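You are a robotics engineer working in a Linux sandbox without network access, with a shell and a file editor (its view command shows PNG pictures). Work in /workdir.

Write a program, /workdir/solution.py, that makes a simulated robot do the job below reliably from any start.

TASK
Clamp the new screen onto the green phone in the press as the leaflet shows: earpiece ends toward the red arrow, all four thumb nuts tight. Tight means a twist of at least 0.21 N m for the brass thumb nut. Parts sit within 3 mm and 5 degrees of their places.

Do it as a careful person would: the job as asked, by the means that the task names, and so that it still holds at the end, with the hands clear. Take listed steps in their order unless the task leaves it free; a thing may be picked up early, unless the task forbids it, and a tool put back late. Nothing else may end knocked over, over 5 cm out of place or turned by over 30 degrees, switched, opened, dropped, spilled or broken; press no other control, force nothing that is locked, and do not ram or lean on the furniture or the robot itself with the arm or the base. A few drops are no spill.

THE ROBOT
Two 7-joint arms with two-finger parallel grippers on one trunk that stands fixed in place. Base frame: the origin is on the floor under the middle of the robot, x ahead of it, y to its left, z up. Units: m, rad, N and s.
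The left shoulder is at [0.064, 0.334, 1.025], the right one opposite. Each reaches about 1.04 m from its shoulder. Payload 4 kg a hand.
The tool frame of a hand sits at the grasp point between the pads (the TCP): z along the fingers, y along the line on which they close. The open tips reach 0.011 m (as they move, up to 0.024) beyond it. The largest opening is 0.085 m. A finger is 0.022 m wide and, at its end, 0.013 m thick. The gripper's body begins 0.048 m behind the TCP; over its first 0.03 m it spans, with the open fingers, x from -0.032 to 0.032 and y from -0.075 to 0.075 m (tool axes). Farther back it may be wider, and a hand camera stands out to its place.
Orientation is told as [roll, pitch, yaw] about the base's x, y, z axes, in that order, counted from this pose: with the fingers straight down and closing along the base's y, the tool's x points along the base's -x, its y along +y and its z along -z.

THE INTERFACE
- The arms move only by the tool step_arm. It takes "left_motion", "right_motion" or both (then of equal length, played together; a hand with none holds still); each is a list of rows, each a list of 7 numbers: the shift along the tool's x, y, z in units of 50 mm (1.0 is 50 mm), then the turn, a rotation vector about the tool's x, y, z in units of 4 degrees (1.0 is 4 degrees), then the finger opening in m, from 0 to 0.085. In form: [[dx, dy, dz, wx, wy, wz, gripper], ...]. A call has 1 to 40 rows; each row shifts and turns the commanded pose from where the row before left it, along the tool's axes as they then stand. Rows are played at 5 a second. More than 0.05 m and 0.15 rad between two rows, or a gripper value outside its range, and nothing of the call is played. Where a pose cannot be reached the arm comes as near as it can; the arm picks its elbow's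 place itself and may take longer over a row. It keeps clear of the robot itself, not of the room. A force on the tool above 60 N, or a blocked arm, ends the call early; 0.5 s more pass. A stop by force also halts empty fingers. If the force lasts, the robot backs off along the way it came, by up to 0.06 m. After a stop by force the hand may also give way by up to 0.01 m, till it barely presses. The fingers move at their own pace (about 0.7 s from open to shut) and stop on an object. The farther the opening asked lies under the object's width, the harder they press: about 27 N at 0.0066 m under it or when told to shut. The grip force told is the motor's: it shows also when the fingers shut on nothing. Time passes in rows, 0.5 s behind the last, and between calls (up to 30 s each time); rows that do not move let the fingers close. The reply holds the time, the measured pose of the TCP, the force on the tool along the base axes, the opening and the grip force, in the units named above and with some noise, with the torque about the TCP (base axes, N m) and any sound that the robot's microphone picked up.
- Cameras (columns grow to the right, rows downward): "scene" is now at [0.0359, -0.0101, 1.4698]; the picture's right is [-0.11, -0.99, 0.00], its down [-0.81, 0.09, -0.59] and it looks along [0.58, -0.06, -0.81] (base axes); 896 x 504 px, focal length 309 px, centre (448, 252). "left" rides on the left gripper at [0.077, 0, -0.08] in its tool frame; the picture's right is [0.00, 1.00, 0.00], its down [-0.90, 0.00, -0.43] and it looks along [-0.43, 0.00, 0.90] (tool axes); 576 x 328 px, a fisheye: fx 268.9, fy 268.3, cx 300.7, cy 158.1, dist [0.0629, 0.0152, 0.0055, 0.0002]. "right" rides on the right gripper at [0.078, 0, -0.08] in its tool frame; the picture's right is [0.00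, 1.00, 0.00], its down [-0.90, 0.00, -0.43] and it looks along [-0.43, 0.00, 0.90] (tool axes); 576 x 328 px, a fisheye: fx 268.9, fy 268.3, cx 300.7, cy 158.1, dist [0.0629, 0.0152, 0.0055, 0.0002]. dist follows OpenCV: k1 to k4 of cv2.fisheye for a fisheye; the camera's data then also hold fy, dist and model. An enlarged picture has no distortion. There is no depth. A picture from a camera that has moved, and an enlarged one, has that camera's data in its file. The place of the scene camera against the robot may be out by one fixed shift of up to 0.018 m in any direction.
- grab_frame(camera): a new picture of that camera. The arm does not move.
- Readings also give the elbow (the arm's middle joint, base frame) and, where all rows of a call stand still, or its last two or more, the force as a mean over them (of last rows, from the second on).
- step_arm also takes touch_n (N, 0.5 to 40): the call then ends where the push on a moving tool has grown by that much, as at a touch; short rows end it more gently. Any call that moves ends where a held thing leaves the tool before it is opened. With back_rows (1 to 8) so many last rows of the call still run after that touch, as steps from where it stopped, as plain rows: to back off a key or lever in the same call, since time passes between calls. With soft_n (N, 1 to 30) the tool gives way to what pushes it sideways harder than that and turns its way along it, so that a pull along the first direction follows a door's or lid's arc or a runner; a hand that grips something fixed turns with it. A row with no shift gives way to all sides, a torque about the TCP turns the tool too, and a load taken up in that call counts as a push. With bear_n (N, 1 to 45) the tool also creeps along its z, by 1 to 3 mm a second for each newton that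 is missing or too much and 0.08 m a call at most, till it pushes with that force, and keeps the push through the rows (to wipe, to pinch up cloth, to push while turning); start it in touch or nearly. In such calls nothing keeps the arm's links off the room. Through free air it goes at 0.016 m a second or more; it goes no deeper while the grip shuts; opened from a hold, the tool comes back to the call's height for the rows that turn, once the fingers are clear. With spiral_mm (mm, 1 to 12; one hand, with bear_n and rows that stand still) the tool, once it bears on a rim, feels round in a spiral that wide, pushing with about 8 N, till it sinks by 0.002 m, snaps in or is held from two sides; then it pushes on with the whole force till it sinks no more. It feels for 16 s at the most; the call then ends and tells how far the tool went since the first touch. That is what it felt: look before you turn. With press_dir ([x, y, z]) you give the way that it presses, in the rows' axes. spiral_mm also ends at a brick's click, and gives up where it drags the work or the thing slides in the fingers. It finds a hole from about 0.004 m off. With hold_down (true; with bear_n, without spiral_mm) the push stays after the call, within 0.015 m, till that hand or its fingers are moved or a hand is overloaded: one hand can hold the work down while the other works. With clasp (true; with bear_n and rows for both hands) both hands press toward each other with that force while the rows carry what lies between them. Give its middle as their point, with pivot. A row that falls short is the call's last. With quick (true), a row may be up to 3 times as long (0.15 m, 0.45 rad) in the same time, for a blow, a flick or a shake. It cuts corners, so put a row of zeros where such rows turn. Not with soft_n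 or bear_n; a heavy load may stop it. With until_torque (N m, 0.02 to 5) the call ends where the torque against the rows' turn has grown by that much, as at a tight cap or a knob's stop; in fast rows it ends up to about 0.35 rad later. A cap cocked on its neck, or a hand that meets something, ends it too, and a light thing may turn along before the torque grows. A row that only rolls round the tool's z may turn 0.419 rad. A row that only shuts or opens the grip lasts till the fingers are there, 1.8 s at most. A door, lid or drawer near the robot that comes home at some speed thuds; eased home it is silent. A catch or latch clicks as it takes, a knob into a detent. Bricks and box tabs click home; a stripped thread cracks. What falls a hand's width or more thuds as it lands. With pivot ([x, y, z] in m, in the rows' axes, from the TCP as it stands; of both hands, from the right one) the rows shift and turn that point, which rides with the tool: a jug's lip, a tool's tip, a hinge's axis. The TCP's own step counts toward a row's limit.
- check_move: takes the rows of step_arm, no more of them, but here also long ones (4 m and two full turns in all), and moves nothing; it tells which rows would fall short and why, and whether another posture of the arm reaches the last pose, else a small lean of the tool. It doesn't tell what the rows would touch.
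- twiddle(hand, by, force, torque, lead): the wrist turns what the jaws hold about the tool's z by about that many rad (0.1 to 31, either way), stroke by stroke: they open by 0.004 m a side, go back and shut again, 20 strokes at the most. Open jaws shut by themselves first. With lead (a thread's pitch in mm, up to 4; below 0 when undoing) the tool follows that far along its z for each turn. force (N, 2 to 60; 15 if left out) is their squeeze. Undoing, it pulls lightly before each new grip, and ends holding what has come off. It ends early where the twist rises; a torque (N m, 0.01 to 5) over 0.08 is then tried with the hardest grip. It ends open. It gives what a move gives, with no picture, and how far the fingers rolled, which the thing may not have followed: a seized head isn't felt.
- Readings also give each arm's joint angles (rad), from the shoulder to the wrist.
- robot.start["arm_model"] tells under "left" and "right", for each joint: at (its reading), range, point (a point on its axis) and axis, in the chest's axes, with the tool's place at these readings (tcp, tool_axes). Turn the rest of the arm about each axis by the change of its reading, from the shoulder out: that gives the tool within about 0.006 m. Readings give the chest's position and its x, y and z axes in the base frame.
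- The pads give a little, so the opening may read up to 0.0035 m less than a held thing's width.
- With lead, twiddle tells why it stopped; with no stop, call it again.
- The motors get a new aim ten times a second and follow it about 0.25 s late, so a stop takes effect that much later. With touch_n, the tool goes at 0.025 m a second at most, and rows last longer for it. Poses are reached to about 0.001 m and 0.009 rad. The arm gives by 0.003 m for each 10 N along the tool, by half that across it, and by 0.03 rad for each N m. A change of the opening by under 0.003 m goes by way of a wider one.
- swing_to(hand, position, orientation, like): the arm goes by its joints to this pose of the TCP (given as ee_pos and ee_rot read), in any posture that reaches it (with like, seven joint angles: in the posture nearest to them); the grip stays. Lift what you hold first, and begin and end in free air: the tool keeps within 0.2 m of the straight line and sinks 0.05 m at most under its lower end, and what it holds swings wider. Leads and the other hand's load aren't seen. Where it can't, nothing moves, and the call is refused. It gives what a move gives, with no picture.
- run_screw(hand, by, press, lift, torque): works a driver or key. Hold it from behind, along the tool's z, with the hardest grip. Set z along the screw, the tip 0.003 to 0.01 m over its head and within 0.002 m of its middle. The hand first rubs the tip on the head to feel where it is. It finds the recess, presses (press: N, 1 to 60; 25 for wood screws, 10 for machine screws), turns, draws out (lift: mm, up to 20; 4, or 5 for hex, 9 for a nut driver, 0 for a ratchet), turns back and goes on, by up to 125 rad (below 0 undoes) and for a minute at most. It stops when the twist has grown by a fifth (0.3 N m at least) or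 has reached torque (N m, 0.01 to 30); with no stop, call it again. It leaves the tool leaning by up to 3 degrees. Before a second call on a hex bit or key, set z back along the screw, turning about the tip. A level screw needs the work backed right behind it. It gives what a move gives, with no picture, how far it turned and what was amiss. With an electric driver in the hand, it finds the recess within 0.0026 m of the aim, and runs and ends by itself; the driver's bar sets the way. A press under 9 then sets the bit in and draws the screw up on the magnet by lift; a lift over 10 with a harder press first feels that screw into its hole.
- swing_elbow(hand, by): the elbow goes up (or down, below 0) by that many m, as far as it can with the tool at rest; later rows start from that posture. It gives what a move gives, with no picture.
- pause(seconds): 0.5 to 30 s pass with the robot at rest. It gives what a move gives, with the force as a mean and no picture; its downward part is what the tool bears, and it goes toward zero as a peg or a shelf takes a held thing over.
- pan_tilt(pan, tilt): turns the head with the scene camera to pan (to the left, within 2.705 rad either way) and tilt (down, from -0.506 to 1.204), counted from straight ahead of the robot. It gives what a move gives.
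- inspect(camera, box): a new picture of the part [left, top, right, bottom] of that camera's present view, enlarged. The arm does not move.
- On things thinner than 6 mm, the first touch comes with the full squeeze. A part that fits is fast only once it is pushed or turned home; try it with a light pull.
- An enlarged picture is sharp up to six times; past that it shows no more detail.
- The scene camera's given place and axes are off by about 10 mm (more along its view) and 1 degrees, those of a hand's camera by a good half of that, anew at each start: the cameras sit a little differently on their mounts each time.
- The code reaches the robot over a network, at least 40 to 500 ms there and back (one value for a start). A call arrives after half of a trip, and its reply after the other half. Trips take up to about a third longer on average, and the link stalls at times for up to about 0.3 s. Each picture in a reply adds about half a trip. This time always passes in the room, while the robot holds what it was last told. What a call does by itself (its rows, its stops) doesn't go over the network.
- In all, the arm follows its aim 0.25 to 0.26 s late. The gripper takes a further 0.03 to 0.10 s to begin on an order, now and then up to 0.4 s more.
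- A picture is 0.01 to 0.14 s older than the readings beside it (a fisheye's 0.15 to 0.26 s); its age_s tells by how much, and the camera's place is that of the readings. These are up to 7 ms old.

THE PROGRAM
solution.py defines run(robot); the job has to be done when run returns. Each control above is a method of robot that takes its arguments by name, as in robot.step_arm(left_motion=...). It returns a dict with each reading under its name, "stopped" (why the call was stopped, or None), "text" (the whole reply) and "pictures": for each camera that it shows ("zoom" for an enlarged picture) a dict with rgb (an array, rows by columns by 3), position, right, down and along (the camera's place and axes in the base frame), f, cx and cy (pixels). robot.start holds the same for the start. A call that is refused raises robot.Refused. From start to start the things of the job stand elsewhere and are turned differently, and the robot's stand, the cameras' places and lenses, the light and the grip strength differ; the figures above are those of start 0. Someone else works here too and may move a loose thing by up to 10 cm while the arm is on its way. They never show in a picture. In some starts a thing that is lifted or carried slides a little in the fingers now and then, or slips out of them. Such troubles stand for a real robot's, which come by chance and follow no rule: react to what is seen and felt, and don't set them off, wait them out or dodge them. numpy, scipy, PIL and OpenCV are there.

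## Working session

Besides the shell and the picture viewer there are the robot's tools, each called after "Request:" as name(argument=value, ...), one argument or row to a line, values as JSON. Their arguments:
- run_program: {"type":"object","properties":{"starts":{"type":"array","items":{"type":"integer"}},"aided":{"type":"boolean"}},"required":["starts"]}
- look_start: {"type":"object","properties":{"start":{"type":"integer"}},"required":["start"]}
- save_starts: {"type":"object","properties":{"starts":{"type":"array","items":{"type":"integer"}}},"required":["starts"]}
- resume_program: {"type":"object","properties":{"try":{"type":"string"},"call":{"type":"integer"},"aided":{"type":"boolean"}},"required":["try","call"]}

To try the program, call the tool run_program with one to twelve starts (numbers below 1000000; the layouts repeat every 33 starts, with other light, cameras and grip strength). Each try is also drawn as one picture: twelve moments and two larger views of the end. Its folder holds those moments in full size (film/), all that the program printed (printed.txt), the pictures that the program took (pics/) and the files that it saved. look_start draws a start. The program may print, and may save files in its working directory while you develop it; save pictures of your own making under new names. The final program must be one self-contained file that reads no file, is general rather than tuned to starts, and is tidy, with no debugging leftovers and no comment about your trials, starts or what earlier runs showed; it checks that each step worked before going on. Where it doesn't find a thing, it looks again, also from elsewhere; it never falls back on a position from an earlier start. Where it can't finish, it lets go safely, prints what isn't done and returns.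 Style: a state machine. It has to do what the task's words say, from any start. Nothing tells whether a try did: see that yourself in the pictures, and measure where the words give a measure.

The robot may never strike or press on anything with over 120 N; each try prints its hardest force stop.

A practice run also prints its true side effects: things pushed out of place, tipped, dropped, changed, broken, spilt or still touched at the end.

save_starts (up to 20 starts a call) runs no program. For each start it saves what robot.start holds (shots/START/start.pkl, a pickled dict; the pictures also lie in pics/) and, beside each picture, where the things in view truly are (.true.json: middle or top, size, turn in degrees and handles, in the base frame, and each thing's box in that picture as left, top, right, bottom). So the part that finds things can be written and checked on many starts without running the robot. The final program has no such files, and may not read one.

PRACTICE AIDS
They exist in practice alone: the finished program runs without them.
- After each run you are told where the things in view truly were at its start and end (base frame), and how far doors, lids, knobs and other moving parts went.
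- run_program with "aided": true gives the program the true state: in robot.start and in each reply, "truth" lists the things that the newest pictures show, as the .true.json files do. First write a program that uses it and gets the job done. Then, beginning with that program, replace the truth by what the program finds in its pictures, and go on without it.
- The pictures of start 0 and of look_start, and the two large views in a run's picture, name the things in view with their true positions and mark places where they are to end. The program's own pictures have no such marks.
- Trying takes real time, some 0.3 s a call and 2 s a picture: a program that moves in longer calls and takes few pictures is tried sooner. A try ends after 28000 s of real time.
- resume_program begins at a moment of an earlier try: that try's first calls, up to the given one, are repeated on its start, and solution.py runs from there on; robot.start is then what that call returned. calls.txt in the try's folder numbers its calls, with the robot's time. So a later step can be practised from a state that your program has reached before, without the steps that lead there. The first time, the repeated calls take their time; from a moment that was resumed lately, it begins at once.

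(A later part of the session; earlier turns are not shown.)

```bash
cd /workdir/dev; cat 70_job.py
```

```text
# ---------------------------------------------------------------- the job

BENCH_GUESS = 0.74          # only for aiming the first pictures; the true height is felt
TOUCH = 4.0                 # N
THREAD_LEAD = 1.25 * MM
SNUG = 0.10                 # N m: as each nut is run down
TIGHT, FIRM = 0.25, 0.37    # N m: the least that will do in the crosswise round that follows, and what is tried first
PLAY = {PAD: 2.0 * MM, PHONE: 2.0 * MM, SCREEN: 0.9 * MM, PLATE: 2.2 * MM, NUT: 2.2 * MM}   # off its seat, at most
PLANS = [(plan_grasp, 4), (plan_pinch, None), (plan_making_room, 2),        # in turn, with the worst cost of a grasp
         (plan_grasp, 20), (plan_making_room, 20), (plan_making_room, None)]
PATIENCE = 24               # tries at one step of the leaflet
ELSEWHERE = [(0.0, 0.0), (0.05, 0.07), (-0.04, -0.03), (0.0, 0.14)]     # shifts of the overviews, in turn


class Job:
    """The state machine. Each state is a method that does one step, checks it, and returns the next state.

    get_ready > measure_up > choose > approach > take > carry > lower > let_go > check > choose ...
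    A nut goes from lower by start_nut to turn_nut; when all four are snug, each is tightened by revisit > turn_nut.
    A part that leaves no room for the fingers goes by slide, one that stands on edge by lay_flat,
    and one that lies face down from take by present > take_over to carry.
    Any setback leads to recover > survey > choose; the end, good or bad, is finish.
    """

    def __init__(self, robot):
        self.robot = robot
        self.right, self.left = Arm(robot, "right"), Arm(robot, "left")
        self.arm = self.right
        self.bench = None
        self.part = self.grasp = None       # what is being worked on, and how
        self.source = None                  # where the tool takes it
        self.in_hand = None                 # a held part's pose in the tool frame
        self.tries = self.surveys = 0
        self.troubles = Setback, robot.Refused, ValueError, cv2.error       # the last two: a picture of no use

    def run(self):
        state = self.get_ready
        while state:
            try:
                state = state()
            except self.troubles as setback:
                print(f"{state.__name__}: {setback}")
                self.tries += 1
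                state = self.recover if self.tries < PATIENCE else self.finish

    # ------------------------------------------------------------ moving

    def travel(self, goal, then=()):
        """Takes the working hand through the air to the goal, by the first way that is clear.

        Near the wall, and where there is no room to swing, it leaves and arrives in straight lines, feeling its way.
        """
        arm, bench = self.arm, self.bench
        load = self.in_hand.to_outer(Thing(self.part.kind, Pose()).footprint()) if self.in_hand else np.zeros((0, 3))
        relief = Relief(bench, without=[self.part] if self.in_hand else [])
        points = np.vstack([HAND, finger_points(arm.opening), load])
        middle = bench.press.pose.p + (-0.04, 0.28 * (arm is self.left), 0.17)
        for room in (0.0, 0.06):
            leave, arrive = (np.array([0, max(bench.wall + 0.02 - pose.to_outer(points)[:, 1].min(), 0), room])
                             + room * unit((middle - pose.p) * (1, 1, 0) + 1e-9) for pose in (arm.aim, goal))
            if leave.any():
                arm.move(arm.aim.shifted(leave), pace=0.005, touch_n=8)
            near = goal.shifted(arrive)
            high = [pose.shifted(0.05 * UP) for pose in (arm.aim, near)]
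            hubs = [Pose(middle, facing(pose.yaw + 180)) for pose in (arm.aim, near)]
            for stops in ([], high, hubs[:1], hubs[1:], hubs, [high[0], *hubs, high[1]]):
                postures = [arm.chain.posture([stop], bench.wall) for stop in stops]
                postures.append(arm.chain.posture([near, goal, *then], bench.wall))
                if (all(posture is not None for posture in postures)
                        and way_is_clear(arm, [arm.joints, *postures], load, relief, bench.wall)
                        and all(map(arm.swing, [*stops, near], postures))):
                    require(not arrive.any() or arm.move(goal, pace=0.005, touch_n=TOUCH), "the hand met something")
                    return
        raise Setback("no clear way")

    def rise(self, height=CRUISE):
        """Lifts the fingers, and what they hold, straight up to where they travel. Tells whether they got there."""
        arm, level = self.arm, self.bench.level if self.bench else BENCH_GUESS
        points = finger_points(arm.opening)
        if self.in_hand:
            points = np.vstack([points, self.in_hand.to_outer(Thing(self.part.kind, Pose()).hull())])
        lift = level + height - arm.aim.to_outer(points)[:, 2].min()
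        return lift < 2 * MM or arm.move(arm.aim.shifted(lift * UP), pace=0.005, touch_n=15)

    def switch_to(self, arm):
        """Makes this the working arm, and parks the other."""
        if arm is not self.arm:
            self.travel(PARKING[self.arm.name])
            self.arm = arm
        if arm is self.left and not arm.eye.known:
            self.learn_left_eye()

    def held_width(self):
        return self.part.kind.height if self.grasp.manner == "pinch" else self.part.kind.hold.width

    def holding(self):
        return self.in_hand is not None and abs(self.arm.width - self.held_width()) < 6 * MM

    def unload(self):
        """Sets down what is still held, where it came from if it can get there, and lifts the hand clear."""
        arm = self.arm
        if self.holding() and self.rise():
            try:
                self.travel(self.source.shifted(CRUISE * UP), then=[self.source])
            except Setback as setback:
                print(f"putting the {self.part.kind.name} down where it is: {setback}")
            arm.move(arm.aim.shifted(-0.15 * UP), pace=0.004, touch_n=TOUCH)
        if self.in_hand:
            arm.grip(self.held_width() + 0.008)
            self.part.pose = arm.aim @ self.in_hand
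            self.bench.loose.remove(self.part)
            self.bench.lost.append(self.part)
        self.in_hand = None
        self.rise(CRUISE + PLATE.height)

    # ------------------------------------------------------------ looking

    def overview(self, x, y):
        """A picture of the bench from high over this place."""
        R = facing(180, 12)
        goal = Pose(np.array([x, y, BENCH_GUESS + 0.43]) - R @ LENS.p, R)
        while self.arm.chain.stretch(goal.p, R) > 0.98:
            goal = goal.shifted(0.01 * unit((self.arm.chain.shoulder - goal.p) * (1, 1, 0)))
        if self.right.eye.known:
            self.travel(goal)
        else:
            require(self.arm.swing(goal), "cannot get over the bench")
        return self.arm.enlarge([105, 0, 495, 170])

    def overviews(self):
        """Three pictures that cover the work place, taken from other spots each time within one step."""
        self.switch_to(self.right)
        self.arm.grip(SHUT)
        x, y = self.bench.press.pose.p[:2] + ELSEWHERE[self.surveys % len(ELSEWHERE)]
        self.surveys += 1
        return [self.overview(min(x - 0.03, 0.63), y + side) for side in (0.26, 0.06, -0.14)]

    def views_of(self, fixture, distance, stances):
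        """Close pictures of the press or the rack, with the hand at these (yaw, pitch, roll)."""
        views, centre = [], fixture.pose.to_outer([0, 0, fixture.kind.blocks[0, 4]])
        for stance in stances:
            if self.arm.swing(viewpoint(centre, distance, facing(*stance), -0.12)):
                views.append(self.arm.look(fixture.hull(5 * MM)))
        require(views, f"cannot look at the {fixture.kind.name}")
        return views

    def learn_left_eye(self):
        """Finds how the left camera sits and shows colours, by the rack that the right one has measured."""
        rack = self.bench.rack
        require(rack, "the rack is not in sight")
        self.arm.grip(SHUT)
        balance(self.overview(rack.pose.p[0] - 0.08, rack.pose.p[1] + 0.10), self.bench.level)
        rack.pin()
        views = self.views_of(rack, 0.30, [(270, -5, 0), (0, -5, 10), (320, -15, 0)])
        require(calibrate(rack, views), "the pictures of the rack disagree")
        self.arm.eye.known = True

    def sight(self, expected, others=()):
        """Looks closely at the part, and at the press if that is near. Returns where the tool truly is.

        A nut is too small to share its picture with the press, and between the fingers less of it shows.
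        """
        part, press, small = self.part, self.bench.press, self.part.kind is NUT
        part.expect(expected, shift=0.005, lift=0.003, lean=0.05)
        near = np.linalg.norm((expected.p - press.pose.p)[:2]) < 0.08
        hulls = [Thing(part.kind, pose).hull(8 * MM) for pose in (expected, *others)]
        view = self.arm.look(np.vstack(hulls + [press.hull()] * int(near and not small)))
        locate(part, view, others)
        require(part.match > part.kind.sure * (0.6 if small and self.in_hand else 1),
                f"the {part.kind.name} is not where it should be")
        if near:
            seen = view.tool.inverse() @ part.pose
            view = self.arm.look(press.hull()) if small else view
            press.covers = [part] if part.kind is not PLATE else []
            fit([press], [view], CLOSE_FIT[1:])
            press.covers = []
            view.slack *= press.match > 0.45
            part.pose = view.tool.nudged(view.slack) @ seen
        return view.tool.nudged(view.slack)

    def sight_load(self):
        """Sees how the part sits in the fingers. Returns where the tool truly is."""
        require(self.holding(), f"the {self.part.kind.name} has left the fingers")
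        tips = Pose([0, 0, tip_reach(self.arm.width)])
        swung = [self.arm.aim @ tips @ Pose(R=turn("y", angle)) @ tips.inverse() @ self.in_hand for angle in (-10, 10)]
        tool = self.sight(self.arm.aim @ self.in_hand, swung)
        self.in_hand = tool.inverse() @ self.part.pose
        return tool

    # ------------------------------------------------------------ the states: finding things

    def get_ready(self):
        """Puts the left arm aside and finds the press."""
        require(self.left.swing(PARKING["left"]), "cannot put the left arm aside")
        self.right.grip(SHUT)
        view = self.overview(*np.add((0.50, -0.20), ELSEWHERE[self.tries % len(ELSEWHERE)]))
        balance(view, BENCH_GUESS)
        _, pose = likely_places(PRESS, colour_classes([view], BENCH_GUESS), BENCH_GUESS, 1)[0]
        either_way = [fixture_in(view, PRESS, Pose(pose.p, pose.R @ turn("z", yaw))) for yaw in (0, 180)]
        press = max(either_way, key=lambda press: press.match)
        require(press.match > 0.55, "the press is not in sight")
        press.expect(Pose(press.pose.p, turn("z", press.pose.yaw)), lift=0.02)
        self.bench = Bench(press)
        return self.measure_up

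    def measure_up(self):
        """Measures the press and the camera's mount together, feels the bench's height, and finds the parts."""
        arm, bench, press = self.arm, self.bench, self.bench.press
        wide = self.overviews()
        close = self.views_of(press, 0.23, [(340, 12, 0), (260, 5, 12), (100, 5, 12), (180, 20, 0)])
        require(calibrate(press, close), "the pictures of the press disagree")
        fit([press], close + wide, CLOSE_FIT[2:], loose_mount=True)
        bench.survey(wide)

        spots = Relief(bench).flat_spots(0.025, 0.025)
        spot = spots[np.linalg.norm(spots - press.pose.p, axis=1).argmin()]
        tool = Pose(spot + (tip_reach(arm.width) + 0.004) * UP, facing(180))
        self.travel(tool.shifted(0.05 * UP))
        felt = []
        for _ in range(6):
            arm.move(tool.shifted(0.003 * UP), touch_n=TOUCH)
            require(not arm.move(tool.shifted(-0.012 * UP), pace=0.002, touch_n=3), "nothing is under the fingers")
            felt.append(arm.measured.p[2] - tip_reach(arm.width) - spot[2])
        self.rise()
        require(abs(np.mean(felt)) < 0.004, "the bench is not where it looked to be")
        press.expect(press.pose.shifted(np.mean(felt) * UP), lift=0.0001)
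        fit([press], close + wide, CLOSE_FIT[2:], loose_mount=True)
        press.pin()
        arm.eye.known = True
        bench.rack = None
        bench.survey(wide)
        return self.choose

    def survey(self):
        """Finds the loose parts anew."""
        views = self.overviews()
        self.bench.survey(views)
        return self.choose

    def choose(self):
        """Decides what to move next, and how.

        What lies in the way, face down, or on the press after failing to go in, is first taken to a spare place.
        """
        bench, arms = self.bench, [self.right, self.left]
        self.tries += 1
        if self.tries > PATIENCE:
            return self.finish
        if len(bench.stack) == len(LEAFLET_ORDER):
            self.part = next((part for part in bench.stack if part.kind is NUT and part.twist < TIGHT), None)
            return self.revisit if self.part else self.finish

        kind, seat = LEAFLET_ORDER[len(bench.stack)], bench.seat()
        parts = sorted((part for part in bench.loose if part.kind.face_up is kind),
                       key=lambda part: (len(bench.in_the_way(part)), part.pose.tilt > 45,
                                         np.linalg.norm(part.pose.p - seat.p)))
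        require(parts, f"the {kind.name} is not in sight")
        self.part = parts[0]
        off = self.part.offset_from(seat)
        aside = np.linalg.norm(off[:2])
        if self.part.kind is kind and not self.part.inspected and aside < 6 * MM and abs(off[5]) < 0.1:
            return self.revisit

        blocking = bench.in_the_way(self.part)
        seats = [(Pose(seat.p, seat.R @ turn("z", yaw)), 0) for yaw in np.arange(0, 360, kind.alike or 45)]
        if blocking or self.part.kind in BACKS or kind.slab and aside < 0.03 and len(bench.tried) > 1:
            seats = []
        goals = {}
        for plan, worst in PLANS:
            for self.part in blocking or parts:
                if self.part not in goals:
                    goals[self.part] = spare_goals(arms, self.part, bench) + seats
                self.grasp = plan(arms, self.part, goals[self.part], bench, worst)
                if self.grasp:
                    return self.lay_flat if self.grasp.manner == "pinch" else self.approach
        raise Setback(f"no way to take the {self.part.kind.name}")

    # ------------------------------------------------------------ the states: moving a part

    def approach(self):
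        """Brings the fingers over the part, and makes sure of where it lies."""
        part, bench, planned = self.part, self.bench, self.grasp
        believed, self.source = part.pose, planned.at(part.pose)
        if part.kind in BACKS:
            self.switch_to(self.left)
        self.switch_to(planned.arm)
        self.arm.grip(planned.opening if planned.manner == "carry" else WIDE)
        self.travel(planned.hover(believed, bench.level), then=[self.source])
        end_for_end = Pose(believed.p, believed.R @ turn("z", 180))
        self.sight(believed, nut_poses(believed.to_outer(NUT_MIDDLE)) if part.kind is NUT else [end_for_end])
        bench.settle(part)
        if np.linalg.norm(part.pose.p - believed.p) > 0.006:
            return self.choose
        if planned.manner == "carry":
            self.grasp = plan_grasp([self.arm], part, [(planned.goal, 0)], bench)
        else:
            self.grasp = plan_slide(planned.manner, [self.arm], part, planned.goal.p - believed.p, bench, bench.tried)
        if not self.grasp:
            return self.choose
        self.source = self.grasp.at(part.pose)
        if np.linalg.norm(spin_between(self.source.R, self.arm.aim.R)) > 0.5:
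            self.travel(self.grasp.hover(part.pose, bench.level), then=[self.source])
        return self.take if planned.manner == "carry" else self.slide

    def take(self):
        """Grips the part and lifts it."""
        arm, part = self.arm, self.part
        across = square_to(self.source.R[:, 1], part.base.R[:, 2])
        arm.opening = self.grasp.opening
        require(arm.move(self.grasp.hover(part.pose, self.bench.level), rest=0), f"stopped over the {part.kind.name}")
        arm.move(self.source.shifted(0.014 * across), self.source, pace=0.005, touch_n=TOUCH)
        if (arm.aim.p - self.source.p) @ across > 2.5 * MM:
            self.bench.margin += 1
            raise Setback(f"the fingers met something by the {part.kind.name}")
        arm.grip(part.kind.hold.width - 0.009)
        self.in_hand = self.grasp.tool.inverse()
        require(self.holding(), f"the {part.kind.name} is not between the fingers")
        require(self.rise(), f"the {part.kind.name} did not come up")
        self.sight_load()
        self.bench.margin = 1
        return self.present if part.kind in BACKS else self.carry

    def present(self):
        """Holds a part that lay face down on its long edge, its face toward the other hand."""
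        R = facing(180, 0, 90 if self.arm is self.left else -90)
        askew = np.cross(R @ self.in_hand.R[:, 2], -R[:, 2])
        self.travel(Pose(MEETING + self.bench.level * UP, spin(askew / 2) @ R))
        require(self.holding(), f"the {self.part.kind.name} has left the fingers")
        return self.take_over

    def take_over(self):
        """Takes that part with the other hand, from the face's side, so that it can be put down face up."""
        giver, kind = self.arm, self.part.kind.face_up
        idle = taker = self.left if giver is self.right else self.right
        part = Thing(kind, giver.aim @ self.in_hand @ Pose(kind.height * UP, turn("x", 180)))
        taker.grip(kind.hold.width + 0.014)
        tool = hold_beside(part, giver.aim)
        far, near = tool @ Pose(-2 * CRUISE * UP), tool @ Pose(-CRUISE * UP)
        posture = taker.chain.posture([far, tool], self.bench.wall)
        require(posture is not None and taker.swing(far, posture), "the hands cannot meet")
        try:
            require(taker.move(near, pace=0.02), "the hands cannot meet")
            part = identify_upright(part, taker.look(part.hull(8 * MM)))
            require(part.match > kind.sure, f"the {kind.name} is not where it should be")
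            tool = hold_beside(part, giver.aim)
            grasp = plan_setting_down(taker, part, part.pose.inverse() @ tool, self.bench)
            require(grasp, f"no place for the {kind.name}")
            require(taker.move(tool @ Pose(-0.02 * UP), tool, pace=0.005, touch_n=TOUCH), "the hands met something")
            taker.grip(kind.hold.width - 0.009)
            require(abs(taker.width - kind.hold.width) < 4 * MM, f"the {kind.name} is not between the fingers")
            self.bench.loose[self.bench.loose.index(self.part)] = self.part = part
            self.arm, self.grasp, self.in_hand, self.source = taker, grasp, grasp.tool.inverse(), grasp.at(grasp.goal)
            idle = giver
        finally:
            idle.grip(kind.hold.width + 0.014)
            idle.move(idle.aim @ Pose(-0.10 * UP), pace=0.01)
            require(idle.swing(PARKING[idle.name]), "cannot put the other arm aside")
        return self.carry

    def carry(self):
        """Takes the part over its goal."""
        kind, goal = self.part.kind, self.grasp.goal
        tool = self.grasp.release @ self.in_hand.inverse()
        lift = self.bench.level + CRUISE - Thing(kind, goal).base.p[2]
        self.travel(tool.shifted(lift * UP), then=onward(kind, tool, goal, self.bench))
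        return self.lower

    def lower(self):
        """Lines the part up by sight just over its goal, lowers it till it touches, and looks whether it is in."""
        arm, part, goal, release = self.arm, self.part, self.grasp.goal, self.grasp.release
        relief = Relief(self.bench, without=[part])
        rim = relief.depth(Thing(part.kind, goal).footprint(margin=0.004, spacing=0.002), 0)
        seating = self.bench.is_seat(goal)
        lowered, drift = False, np.zeros(6)
        for attempt in range(12):
            tool = self.sight_load()
            off, wanted = release.step_to(part.pose), release @ self.in_hand.inverse()
            aside = np.linalg.norm(off[:2]) + 0.5 * part.kind.half[0] * abs(off[5])
            propped = max(relief.depth(wanted.to_outer(finger_points(arm.width))), 0)
            require(propped < 6 * MM, f"the {part.kind.name} sits badly in the fingers")
            poised, slack = (max(rim, propped) + 3 * MM) * UP, (0.06 * attempt if seating else 3) * MM
            if lowered and off[2] < propped + 2.5 * MM and aside < PLAY[part.kind] + slack:
                return self.start_nut if seating and part.kind is NUT else self.let_go
            if not lowered:
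                drift = 0.7 * tool.step_to(arm.aim)
            wanted = wanted.nudged(drift)
            lined_up = aside < 0.7 * MM + slack and np.linalg.norm(off[3:5]) < (0.02 if seating else 0.06)
            lowered = not lowered and lined_up and (off[2] < poised[2] + 2 * MM or not seating)
            if lowered:
                arm.move(wanted.shifted(-0.003 * UP), pace=0.003, touch_n=3)
            else:
                raised = arm.aim.shifted(max(poised[2] - off[2], 0) * UP)
                level = wanted.shifted(max(poised[2], off[2]) * UP)
                arm.move(*[raised, level] * int(abs(off[2] - poised[2]) > 2 * MM), wanted.shifted(poised),
                         pace=0.005, touch_n=8)
        raise Setback(f"the {part.kind.name} will not go in")

    def let_go(self):
        """Opens the fingers and lifts them clear."""
        self.arm.grip(self.part.kind.hold.width + 0.007)
        self.in_hand, self.part.pose = None, self.grasp.goal
        require(self.rise(), "the fingers are caught")
        return self.choose if self.part.kind is NUT else self.check

    def slide(self):
        """Pushes the part along from behind, or draws it along under the finger tips."""
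        arm, part = self.arm, self.part
        start, shift = self.grasp.at(part.pose), self.grasp.goal.p - part.pose.p
        self.bench.tried.append(start)
        arm.opening = SHUT
        require(arm.move(self.grasp.hover(part.pose, self.bench.level), rest=3), f"stopped over the {part.kind.name}")
        if self.grasp.manner == "push":
            arm.move(start.shifted(0.02 * UP), start, pace=0.005, touch_n=TOUCH)
            require(arm.aim.p[2] < start.p[2] + 1.5 * MM, f"the fingers met something by the {part.kind.name}")
            arm.move(arm.aim.shifted(shift + RUN_UP * unit(shift)), pace=0.004, touch_n=8)
            arm.move(arm.aim.shifted(-2 * MM * unit(shift)), touch_n=8)
        else:
            touched = not arm.move(start.shifted(0.008 * UP), start.shifted(-0.006 * UP), pace=0.004, touch_n=2)
            require(touched and arm.aim.p[2] < start.p[2] + 4 * MM, f"the fingers missed the {part.kind.name}")
            arm.bear(*[arm.aim] * 3, arm.aim.shifted(shift), force=4)
        gone = np.clip((arm.aim.p - start.p) @ shift / (shift @ shift), 0, 1)
        require(self.rise(), "the fingers are caught")
        part.pose = part.pose.shifted(gone * shift)
        self.bench.margin = 1
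        return self.check if np.linalg.norm(shift) < 0.01 else self.survey

    def lay_flat(self):
        """Pinches a slab that stands on edge, and leans it down on a spare place, where it comes to lie face up."""
        part, grasp = self.part, self.grasp
        self.switch_to(grasp.arm)
        arm, self.source, release = self.arm, grasp.at(part.pose), grasp.at(grasp.release)
        arm.grip(grasp.opening)
        self.travel(self.source @ Pose(-0.04 * UP), then=[self.source])
        require(arm.move(self.source, pace=0.005, touch_n=TOUCH), f"the fingers met something by the {part.kind.name}")
        arm.grip(max(part.kind.height - 0.007, 0))
        self.in_hand = grasp.tool.inverse()
        require(self.rise(CRUISE + 0.01) and self.holding(), f"the {part.kind.name} did not come up")
        self.travel(release.shifted(CRUISE * UP), then=[release])
        arm.move(release.shifted(-0.02 * UP), pace=0.004, touch_n=TOUCH)
        arm.grip(grasp.opening)
        self.in_hand, part.pose = None, grasp.goal
        require(arm.move(arm.aim @ Pose(-0.04 * UP), pace=0.005, touch_n=15) and self.rise(), "the fingers are caught")
        return self.survey

    def revisit(self):
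        """Brings the right hand over a part that is in the press already."""
        self.switch_to(self.right)
        self.arm.grip(self.part.kind.hold.width + 0.014)
        height = self.bench.level + CRUISE + 0.012 + tip_reach(self.arm.opening)
        self.travel(Pose([*self.part.pose.p[:2], height], facing(180)))
        return self.turn_nut if self.part.kind is NUT else self.check

    def check(self):
        """Sees where the part has come to lie. One that is nearly in its seat is nudged home."""
        bench, part, seat = self.bench, self.part, self.bench.seat()
        self.sight(part.pose, [Pose(part.pose.p, turn("z", part.pose.yaw))])
        part.inspected = True
        off = part.offset_from(seat)
        aside, askew = np.linalg.norm(off[:2]), abs(off[5])
        if part.kind is not LEAFLET_ORDER[len(bench.stack)] or aside > 5 * MM or askew > 0.06:
            bench.settle(part)
            return self.survey if bench.tried and aside > 0.05 else self.choose
        high, tilted = (1.1 * MM, 0.016) if part.kind is SCREEN else (2 * MM, 0.025)
        if aside < PLAY[part.kind] + 0.3 * MM and abs(off[2]) < high and np.linalg.norm(off[3:5]) < tilted:
            part.pose = Pose([*part.pose.p[:2], seat.p[2]], turn("z", part.pose.yaw))
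            return self.advance()
        self.tries += 1
        home = -unit(off[:3] * (1, 1, 0)) * (aside + 1.5 * MM)
        self.grasp = part.kind is SCREEN and self.tries < PATIENCE and plan_slide("drag", [self.arm], part, home, bench)
        return self.slide if self.grasp else self.choose

    def advance(self):
        """Counts one step of the leaflet as done."""
        if self.part in self.bench.loose:
            self.bench.loose.remove(self.part)
            self.bench.stack.append(self.part)
        self.tries, self.surveys, self.source, self.bench.tried = 0, 0, None, []
        return self.choose

    # ------------------------------------------------------------ the states: the nuts

    def start_nut(self):
        """Gives the nut half a turn while pressing on it, and tries with a light pull whether the thread has it."""
        arm, stud = self.arm, self.grasp.goal
        arm.bear(*half_turn(arm.aim, stud.p), force=4)
        if arm.move(arm.aim.shifted(0.008 * UP), pace=0.002, touch_n=9) and self.rise() and self.holding():
            self.tries += 1
            require(self.tries < PATIENCE, "the nut does not take on its thread")
            return self.carry
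        arm.grip(NUT.hold.width + 0.014)
        self.in_hand, self.part.pose = None, stud.shifted(-2 * MM * UP)
        return self.turn_nut

    def turn_nut(self):
        """Turns the nut until it is seen down on the plate and has taken the twist that is due."""
        arm, nut, press = self.arm, self.part, self.bench.press.pose
        due = TIGHT if nut in self.bench.stack else SNUG
        nearest = np.linalg.norm(STUDS - press.to_inner(nut.pose.p)[:2], axis=1).argmin()
        stud = press.to_outer([*STUDS[nearest], NUT_SEAT])
        nut.inspected = True
        for attempt in range(7):
            tool = self.sight(Pose([*stud[:2], nut.pose.p[2]]))
            if np.linalg.norm((nut.pose.p - stud)[:2]) > 2.5 * MM or nut.pose.tilt > 6:
                require(self.rise() and nut in self.bench.loose, "a nut is not on its stud")
                return self.choose
            to_go = np.clip(nut.pose.p[2] - stud[2], 0, STUD_TOP - NUT_SEAT)
            if to_go < 2 * MM and nut.twist >= due:
                require(self.rise(), "the fingers are caught")
                return self.advance()
            centred = Pose(stud + (to_go + 4 * MM + tip_reach(NUT.hold.width)) * UP, facing(arm.aim.yaw + 180))
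            centred = centred.shifted(0.7 * (arm.aim.p - tool.p))
            above = centred.shifted(max(arm.aim.p[2] - centred.p[2], 0) * UP)
            require(arm.move(above, centred, pace=0.005, touch_n=8), "the fingers met something by the nut")
            torque = SNUG if due == SNUG else max(FIRM - 0.04 * attempt, TIGHT)
            nut.twist = arm.twiddle(min(31, 4 + 2 * np.pi * to_go / THREAD_LEAD), THREAD_LEAD, torque)
            arm.grip(NUT.hold.width + 0.014)
            nut.pose = Pose(stud + max(to_go + arm.aim.p[2] - centred.p[2], 0) * UP)
        raise Setback("the nut will not go tight")

    # ------------------------------------------------------------ the states: setbacks and the end

    def recover(self):
        """Gets the hand empty and clear, to look at everything afresh."""
        self.unload()
        if self.source:
            self.bench.tried.append(self.source)
            self.source = None
        return self.survey if self.right.eye.known else self.get_ready

    def finish(self):
        """Takes the hand away and says what is left undone."""
        try:
            self.unload()
            if self.right.eye.known:
                self.travel(PARKING[self.arm.name])
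        except self.troubles as setback:
            print(f"finish: {setback}")
        stack = self.bench.stack if self.bench else []
        undone = [f"a {kind.name} is not in place" for kind in LEAFLET_ORDER[len(stack):]]
        undone += ["a nut is not tight" for part in stack if part.kind is NUT and part.twist < TIGHT]
        print("Not done: " + ", ".join(undone) if undone else "Done: the press is loaded and its four nuts are tight.")


def run(robot):
    Job(robot).run()
```

```bash
cd /workdir/dev; cat 55_plan.py
```

```text
# ---------------------------------------------------------------- choosing grasps and ways

CRUISE = 0.068          # finger tips and loads travel this high over the bench, above the studs
GIVE = 1.0 * MM         # finger tips may be aimed this far into what a part lies on
LEAST_STRETCH, FULL_STRETCH = 0.39, 0.988
MOST_LEAN = np.radians(62)
SHUT = 0.004            # the opening for looking, feeling and sliding
RUN_UP = 3 * MM         # pushing fingers come down this far behind a part
FINGERS_APART = 0.029   # along a slab that both hands hold
MEETING = np.array([0.50, 0.03, 0.17])      # over the bench, where one hand passes a part to the other
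PARKING = {"left": Pose([0.34, 0.36, 1.08], facing(180)), "right": Pose([0.25, -0.35, 1.14], facing(180))}
LEANS = (0, 12, -12, 25, -25)


def finger_points(opening):
    """Points on the outside of the two fingers' ends, in the tool frame, for one or many openings."""
    side = np.vstack([corners(np.linspace(-11, 11, 5), (0, 4, 8, 12), [0])]
                     + [corners(np.linspace(-half, half, 5), [thick], [-back])
                        for back, half, thick in ((8, 11, 13), (20, 12, 15), (31, 14, 17))]) * MM
    opening = np.asarray(opening)[..., None]
    side = side + np.stack([0 * opening, opening / 2, tip_reach(opening)], axis=-1)
    return np.concatenate([side, side * (1, -1, 1)], axis=-2)


def hand_points():
    """Points on the knuckles, the gripper's body, the camera and the wrist, in the tool frame."""
    knuckles = corners((-16, 0, 16), (-62, -45, 45, 62), [-24])
    body = corners((-26, -9, 9, 26), np.linspace(-68, 68, 8), [-46])
    camera = corners((45, 62, 79, 96), (-20, 0, 20), (-62, -105))
    wrist = [circles([(0, 0)], radius, z, 12)[0] for radius, z in ((36, -90), (44, -150), (46, -230), (50, -330))]
    return np.vstack([knuckles, body, camera, *wrist]) * MM


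HAND = hand_points()


def carried(p, R, points):
    """Points given in many frames at once, in the base frame."""
    return p[:, None] + points @ R.transpose(0, 2, 1)


def over(pose, lowest, height):
    """The pose lifted straight up till a point now at `lowest` is at `height`."""
    return pose.shifted(max(height - lowest, 0.02) * UP)


class Grasp:
    """A way to get a part to a goal: the arm, its tool in the part's frame and the opening to come down with.

    The part is carried, or pinched by its edge, and let go in the pose `release`;
    or it is only pushed, or drawn under the finger tips.
    """

    def __init__(self, manner, arm, tool, opening, goal, release=None, cost=0.0):
        self.manner, self.arm, self.tool, self.opening = manner, arm, tool, opening
        self.goal, self.release, self.cost = goal, release, cost

    def at(self, pose):
        return pose @ self.tool

    def hover(self, pose, level):
        tool = self.at(pose)
        return over(tool, tool.to_outer(finger_points(self.opening))[:, 2].min(), level + CRUISE)


def square_to(closing, upward):
    """The way out from between fingers that close along these lines, as near to `upward` as may be."""
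    return unit(upward - closing * (closing @ upward)[..., None])


def combinations(*ranges):
    return np.array(np.meshgrid(*ranges)).reshape(len(ranges), -1)


def tool_axes(yaw, roll, pitch):
    return Rotation.from_euler("ZXY", np.c_[yaw, roll, pitch], degrees=True).as_matrix() @ DOWNWARD


def flat_holds(part):
    """Tool poses in a slab's or the plate's frame, their openings and costs, and what they get of it when lifted.

    A slab that lies canted may be taken with the hand more upright than itself, so that a finger reaches its low edge.
    """
    kind, hold = part.kind, part.kind.hold
    cant = np.degrees(np.arctan2(part.pose.R[2, 1], part.pose.R[2, 2]))
    yaw, skew, pitch, roll, offset, gap = combinations(
        (0, 180), (0, -10, 10, -18, 18) if kind.slab else [0], (0, -6, 6, -12, 12, -18, 18, -25, 25, -32, 32),
        np.unique(np.round([-3, 3, *np.linspace(0, -np.clip(cant, -22, 22), 5)])) if kind.slab else (0, -6, 6, -12, 12),
        np.unique(np.linspace(-hold.offset, hold.offset, 7)), (2 * MM, 3.5 * MM) if kind.slab else (3 * MM, 6 * MM))
    R = tool_axes(yaw + skew, np.where(yaw == 180, -roll, roll), pitch)
    first_touch = hold.width / np.cos(np.radians(skew)) + 0.022 * np.tan(np.radians(np.abs(skew)))
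    out, middle = square_to(R[:, :, 1], UP), (hold.top + hold.tips) / 2
    sunk = middle - hold.tips - 0.011 * np.abs(R[:, 2, 0]) + hold.width / 2 * np.abs(R[:, 2, 1])
    tips = np.c_[offset, 0 * offset, middle + 0 * offset] - out * (sunk / out[:, 2])[:, None]
    reach = hold.top - hold.tips - tip_reach(hold.width) + tip_reach(first_touch) - 0.003 * np.abs(R[:, 2, 0])
    fussy = 4 if kind is SCREEN else 1
    cost = (0.5 * fussy * (pitch / 15) ** 2 + 0.1 * np.abs(roll) + fussy * (skew / 8) ** 2
            + 0.5 * (offset / 0.02) ** 2 + 0.5 * (gap == gap.min()))
    return tips, R, first_touch + 2 * gap, cost, lambda lift: reach - np.linalg.norm(lift, axis=1)


def nut_holds(nut):
    """The same for a nut, which is always taken across its knurl, from whichever side is up."""
    upward = nut.pose.R[2]
    level = np.degrees(np.arctan2(upward[1], upward[0])) if np.hypot(*upward[:2]) > 0.1 else -nut.pose.yaw
    options = combinations(np.arange(0, 360, 15) + level, (0, -8, 8), np.arange(-180, 180, 6), (7, 4, 11), (3, 6))
    options = options[:, tool_axes(*options[:3])[:, :, 2] @ upward < -np.cos(MOST_LEAN)]
    (_, roll, _, beyond, gap), R = options, tool_axes(*options[:3])
    tips = NUT_MIDDLE + R[:, :, 2] * beyond[:, None] * MM
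    lean = np.arccos(np.minimum(-R[:, :, 2] @ upward, 1))
    cost = 3.5 * lean ** 2 + 0.1 * np.abs(roll) + 0.3 * (beyond != 7) + 0.5 * (gap == 3)

    def bite(lift):
        ridge = (np.outer(np.linspace(*KNURL[1:], 10), UP) - (tips + lift)[:, None]) @ R
        return np.ptp(KNURL[1:]) * np.mean(ramp(-ridge[..., 2], 0, 3 * MM) * (np.abs(ridge[..., 0]) < 0.011), axis=1)

    return tips, R, NUT.hold.width + 2 * gap * MM, cost, bite


def ways_to_hold(part, relief, bench, worst):
    """Those tool poses in the part's frame that have room and get enough of it, with their openings and costs."""
    hold = part.kind.hold
    tips, R, opening, cost, bite = nut_holds(part) if part.kind is NUT else flat_holds(part)
    p, world_R = tips - tip_reach(hold.width) * R[:, :, 2], part.pose.R @ R
    out = square_to(R[:, :, 1], part.base.R[:, 2] @ part.pose.R)
    fingers = np.concatenate([finger_points(opening), finger_points(np.full_like(opening, hold.width))], axis=1)
    fingers = carried(part.pose.to_outer(p), world_R, fingers)
    held_up = np.maximum(relief.depth(fingers, bench.margin), 0)
    cramped = ramp(relief.depth(fingers, bench.margin + 2) - held_up, 1 * MM, 5 * MM)
    p += out * np.maximum(held_up - GIVE, 0)[:, None]
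    world_p, bite = part.pose.to_outer(p), bite(out * held_up[:, None])
    hand = relief.depth(carried(world_p, world_R, HAND), ROOMY)
    cost += 16 * ramp(bite, hold.top - max(hold.tips, 0), 0) ** 2 + 1.5 * cramped + ramp(hand, -15 * MM, -4 * MM)
    for tool in bench.tried:
        turned_alike = np.sum(world_R * tool.R, axis=(1, 2)) > 1 + 2 * np.cos(np.radians(20))
        cost += 2.5 * (turned_alike & (np.linalg.norm(world_p - tool.p, axis=1) < 0.02))
    good = (cost < worst) & (bite >= hold.least) & (hand < -4 * MM)
    return p[good], R[good], opening[good], cost[good]


def releases(kind, goal, R, seating):
    """The poses in which a part is let go at the goal from tools with these axes in its frame, and which will do.

    The fingers close level then: a nut is turned about its axis to suit, and a canted slab is set on its low edge.
    """
    if kind is NUT:
        axes = goal.R @ spin(np.outer(np.arctan2(R[:, 0, 1], R[:, 1, 1]), UP))
        return np.tile(goal.p, (len(R), 1)), axes, (axes @ R)[:, 2, 2] < -np.cos(0.01 if seating else MOST_LEAN)
    cant = np.arctan(R[:, 2, 1] / R[:, 1, 1]) * kind.slab
    tipped = cant * (not seating)
    return (goal.p + np.outer(kind.half[1] * np.abs(np.sin(tipped)), UP), goal.R @ spin(np.outer(-tipped, (1, 0, 0))),
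            np.abs(cant - tipped) < 0.06)


def half_turn(tool, about):
    """Tool poses along half a turn clockwise round the upright through a point."""
    return [Pose(about, turn("z", -angle)) @ tool.shifted(-about) for angle in range(0, 181, 6)]


def onward(kind, tool, goal, bench):
    """The tool poses that follow on one another once a part is over its goal."""
    return half_turn(tool, goal.p)[::15] if kind is NUT and bench.is_seat(goal) else [tool]


def unease(arm, p, R):
    """How awkward these tool poses are for the arm."""
    stretch = arm.chain.stretch(p + 0.05 * UP, R)
    other_hand = PARKING["left" if arm.name == "right" else "right"].p
    possible = ((stretch > LEAST_STRETCH) & (stretch < FULL_STRETCH) & (np.abs(p[:, 1] - arm.chain.shoulder[1]) < 0.66)
                & (np.linalg.norm((p - HAND_LENGTH * R[:, :, 2] - other_hand)[:, :2], axis=1) > 0.21))
    return np.where(possible, ramp(stretch, 0.96, 1.0) + ramp(stretch, 0.45, 0.39) + 0.1 * (1 - R[:, 0, 0]), np.inf)


def plan_grasp(arms, part, goals, bench, worst=np.inf, without=()):
    """The best grasp that takes the part to one of the goals, given as (pose, extra cost); or None."""
    kind, relief = part.kind, Relief(bench, without=[part, *without])
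    covered = kind.slab and relief.depth(part.footprint(kind.blocks[0, 4], -3 * MM) + 1.5 * MM * UP) > 0
    p, R, opening, cost = ways_to_hold(part, relief, bench, worst)
    if covered or len(p) == 0:
        return None
    choices = []
    for goal, extra in goals:
        release_p, release_R, usable = releases(kind, goal, R, bench.is_seat(goal))
        ways = np.flatnonzero(usable)
        end_p, end_R = carried(release_p, release_R, p[:, None])[ways, 0], release_R[ways] @ R[ways]
        propped = relief.depth(carried(end_p, end_R, finger_points(opening[ways])))
        fits = (propped < 4.5 * MM) & relief.admits(carried(end_p, end_R, HAND))
        for arm in arms:
            other_hand = (arm.name == "left") * (1 if extra or kind in (PAD, PHONE) else 6)
            total = (np.where(fits, cost[ways] + extra + other_hand + 2 * ramp(propped, 2 * MM, 4.5 * MM) ** 2, np.inf)
                     + unease(arm, part.pose.to_outer(p[ways]), part.pose.R @ R[ways]) + unease(arm, end_p, end_R))
            choices += [Grasp("carry", arm, Pose(p[i], R[i]), opening[i], goal, Pose(release_p[i], release_R[i]), price)
                        for price, i in sorted(zip(total, ways))[:12] if np.isfinite(price)]
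    for grasp in sorted(choices, key=lambda grasp: grasp.cost):
        paths = ([grasp.hover(part.pose, bench.level), grasp.at(part.pose)],
                 [grasp.hover(grasp.release, bench.level), *onward(kind, grasp.at(grasp.release), grasp.goal, bench)])
        if all(grasp.arm.chain.posture(path, bench.wall) is not None for path in paths):
            return grasp
    return None


def plan_pinch(arms, part, goals, bench, _):
    """A way to pinch a slab that stands on its long edge, and to lean it down face up on a spare place; or None.

    The hand may be more upright than the slab, which turns to the fingers as they close.
    """
    kind, relief, high = part.kind, Relief(bench, without=[part]), np.sign(part.pose.R[2, 1])
    if not kind.slab or abs(part.pose.R[2, 1]) < 0.4:
        return None
    opening = kind.height + 0.022
    leaning = Pose(0.03 * UP, turn("x", high * (135 if kind in BACKS else 45)))

    def has_room(arm, tool):
        return (relief.admits(tool.to_outer(HAND)) and relief.depth(tool.to_outer(finger_points(opening)), 3) < 0
                and unease(arm, tool.p[None], tool.R[None])[0] < 1.2
                and arm.chain.posture([tool.shifted(0.04 * UP), tool], bench.wall) is not None)

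    for arm, upright, offset, yaw in itertools.product(arms, (0, 12, 25), (0, -15, 15, -30, 30), (0, 180)):
        tips = Pose([offset * MM, high * (kind.half[1] - 0.014), kind.height / 2])
        taking, holding = (tips @ Pose(R=turn("x", high * (angle - 90)) @ facing(yaw)) @ Pose(-tip_reach(opening) * UP)
                           for angle in (upright, 0))
        if has_room(arm, part.pose @ taking):
            for goal, _ in goals:
                if not bench.is_seat(goal) and has_room(arm, goal @ leaning @ holding):
                    return Grasp("pinch", arm, taking, opening, goal, goal @ leaning @ holding @ taking.inverse())
    return None


def pushes(part, shift, relief):
    """Tool poses with shut fingers just behind the part, from which they can push it along; the surest first."""
    ahead, top, found = unit(shift), part.kind.blocks[0, 4], []
    base = part.base
    rear = ((part.footprint() - base.p) @ ahead).min() - RUN_UP
    heading = np.degrees(np.arctan2(ahead[1], ahead[0]))
    for pitch in LEANS:
        for aside in np.array([0, -8, 8, -16, 16]) * MM:
            for yaw in (0, 180, 90, 270):
                R = facing(heading + yaw, pitch)
                tips = finger_points(SHUT) @ R.T
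                front = (tips[tips[:, 2] < tips[:, 2].min() + 0.015] @ ahead).max()
                p = base.p + (rear - front) * ahead + aside * np.cross(UP, ahead)
                swept = tips + p + np.linspace(0, shift + RUN_UP * ahead, 25)[:, None]
                p = p + max(relief.depth(swept).max(), base.p[2] - (tips + p)[:, 2].min() - 0.01) * UP
                met = base.to_inner(tips + p + (RUN_UP + 3 * MM) * ahead)
                bite = np.max((top - met[:, 2]) * np.all(np.abs(met[:, :2]) < part.kind.half, axis=1))
                if bite > 2 * MM:
                    found.append((min(round(bite / MM), 4), Pose(p, R)))
    return [tool for _, tool in sorted(found, key=lambda pair: -pair[0])]


def drags(part):
    """Tool poses with the finger tips on the middle of the part's top."""
    top = min(part.kind.height, part.kind.hold.top)
    for pitch in LEANS:
        for yaw in (0, 180, 90, 270, 45, 135, 225, 315):
            R = facing(yaw, pitch)
            yield part.base @ Pose((top + 0.011 * abs(R[2, 0])) * UP - tip_reach(SHUT) * R[:, 2], R)


def plan_slide(manner, arms, part, shift, bench, tried=()):
    """A way to push or draw the part along by this level shift that does not begin at a place tried; or None."""
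    relief, goal = Relief(bench, without=[part]), part.pose.shifted(shift)
    for arm in arms:
        for tool in pushes(part, shift, relief) if manner == "push" else drags(part):
            slide = Grasp(manner, arm, part.pose.inverse() @ tool, SHUT, goal)
            path = [slide.hover(part.pose, bench.level), tool, slide.at(goal)]
            tips = tool.to_outer(tip_reach(SHUT) * UP)
            if (all(np.linalg.norm(tips - other.to_outer(tip_reach(SHUT) * UP)) > 0.012 for other in tried)
                    and all(relief.admits(pose.to_outer(HAND))
                            and relief.depth(pose.to_outer(finger_points(SHUT))) < GIVE for pose in path)
                    and arm.chain.posture(path, bench.wall) is not None):
                return slide
    return None


def plan_making_room(arms, part, goals, bench, worst):
    """The shortest slide after which the part can be gripped (with no `worst`: any slide at all); or None."""
    relief = Relief(bench, without=[part])
    underside = part.footprint(margin=-2 * MM, spacing=0.003)
    for distance in (0.015, 0.03, 0.055, 0.08):
        for angle in range(0, 360, 45):
            shift = distance * turn("z", part.base.yaw + angle)[:, 0]
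            swept = np.vstack([underside + share * shift for share in np.linspace(0, 1, 9)])
            moved = Thing(part.kind, part.pose.shifted(shift))
            if (relief.depth(swept) < max(relief.depth(underside), 0) + 1.5 * MM
                    and relief.under(moved.footprint()).min() > bench.level - MM
                    and (not worst or plan_grasp(arms, moved, goals, bench, worst, without=[part]))):
                for manner in ("push", "drag"):
                    slide = plan_slide(manner, arms, part, shift, bench, bench.tried)
                    if slide:
                        return slide
    return None


def spare_places(part, bench, best, count):
    """Level places, the nearest to `best` first, where the part may be put down and easily taken again."""
    relief, (half_x, half_y) = Relief(bench, without=[part]), part.kind.half
    places = []
    for yaw, room in ((0, (half_x + 0.01, half_y + 0.018)), (90, (half_y + 0.018, half_x + 0.01))):
        places += [Pose(p, turn("z", yaw)) for p in relief.flat_spots(*room) if p[2] < bench.level + 5 * MM]
    if bench.rack and part.kind.slab:
        slots = [bench.rack.pose @ Pose([x, y, RACK.height]) for x, y in four(0.074, 0.046)]
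        places += [slot for slot in slots if relief.depth(Thing(part.kind, slot).footprint(0, 0.012, 0.005)) < MM]
    chosen = []
    for place in sorted(places, key=lambda place: np.linalg.norm(place.p - best)):
        if len(chosen) < count and all(np.linalg.norm(place.p - other.p) > 0.05 for other in chosen + [part.pose]):
            chosen.append(place)
    return chosen


def spare_goals(arms, part, bench):
    """Where and how the part may be put down on its way, as (pose, extra cost).

    An upturned nut is righted by two quarter turns: onto its rim, in such a way that it can be taken on from there.
    """
    goals, best = [], bench.press.pose.p + (-0.05, 0.2 * (part.kind is NUT and part.pose.tilt > 45), 0)
    for rank, place in enumerate(spare_places(part, bench, best, 4)):
        extra = 3 + 4 * np.linalg.norm(place.p - bench.press.pose.p)
        if part.kind is not NUT:
            goals += [(Pose(place.p, place.R @ turn("z", yaw)), extra) for yaw in (0, 180)]
            continue
        upright, on_rim, upturned = (
            [(nut_pose(place.p + height * UP, yaw, tip), extra + price) for yaw in range(0, 360, 45)]
            for tip, height, price in ((0, NUT_MIDDLE[2], 0), (-90, KNURL[0], 5), (180, KNURL[2] - NUT_MIDDLE[2], 11)))
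        goals += upright
        if part.pose.tilt > 45 and rank < 2:
            goals += upturned + [goal for goal in on_rim
                                 if plan_grasp(arms[:1], Thing(NUT, goal[0]), upright, bench, 4, without=[part])]
    return goals


def plan_setting_down(arm, part, tool, bench):
    """A way to put a slab that is held already, by this tool pose in its frame, on a spare place; or None."""
    relief = Relief(bench, without=[part])
    for place in spare_places(part, bench, np.r_[MEETING[:2], bench.level], 20):
        for yaw in (0, 180):
            goal = Pose(place.p, place.R @ turn("z", yaw))
            grasp, end = Grasp("carry", arm, tool, part.kind.hold.width + 0.007, goal, goal), goal @ tool
            if (unease(arm, end.p[None], end.R[None])[0] < 0.8 and relief.admits(end.to_outer(HAND))
                    and arm.chain.posture([grasp.hover(goal, bench.level), end], bench.wall) is not None):
                return grasp
    return None


def hold_beside(part, other):
    """The tool pose that takes a slab from its face's side, clear of the other hand's fingers, the camera ahead."""
    taken = part.pose.to_inner(other.to_outer(tip_reach(part.kind.hold.width) * UP))[0]
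    p = [taken - np.copysign(FINGERS_APART, taken), 0, part.kind.hold.tips + tip_reach(part.kind.hold.width)]
    return part.pose @ Pose(p, facing(180 * (part.pose.R[0, 0] > 0)))


def way_is_clear(arm, postures, load, relief, wall):
    """Whether the hand, its load and the elbow clear everything while the joints turn from posture to posture."""
    fine = np.vstack([finger_points(arm.opening), load])
    for first, last in zip(postures, postures[1:]):
        depths = []
        for share in np.linspace(0, 1, 25):
            tool, joints, _ = arm.chain.forward(first + share * (last - first))
            depths.append(max(relief.depth(tool.to_outer(np.vstack([HAND, fine])), ROOMY),
                              wall + ELBOW_ROOM - 0.03 - joints[3, 1]))
        leaving, arriving = np.minimum.accumulate(depths), np.minimum.accumulate(depths[::-1])[::-1]
        if np.any(depths > np.maximum(np.maximum(leaving, np.minimum(arriving, 0)) + 1.5 * MM, -0.012)):
            return False
    return True
```

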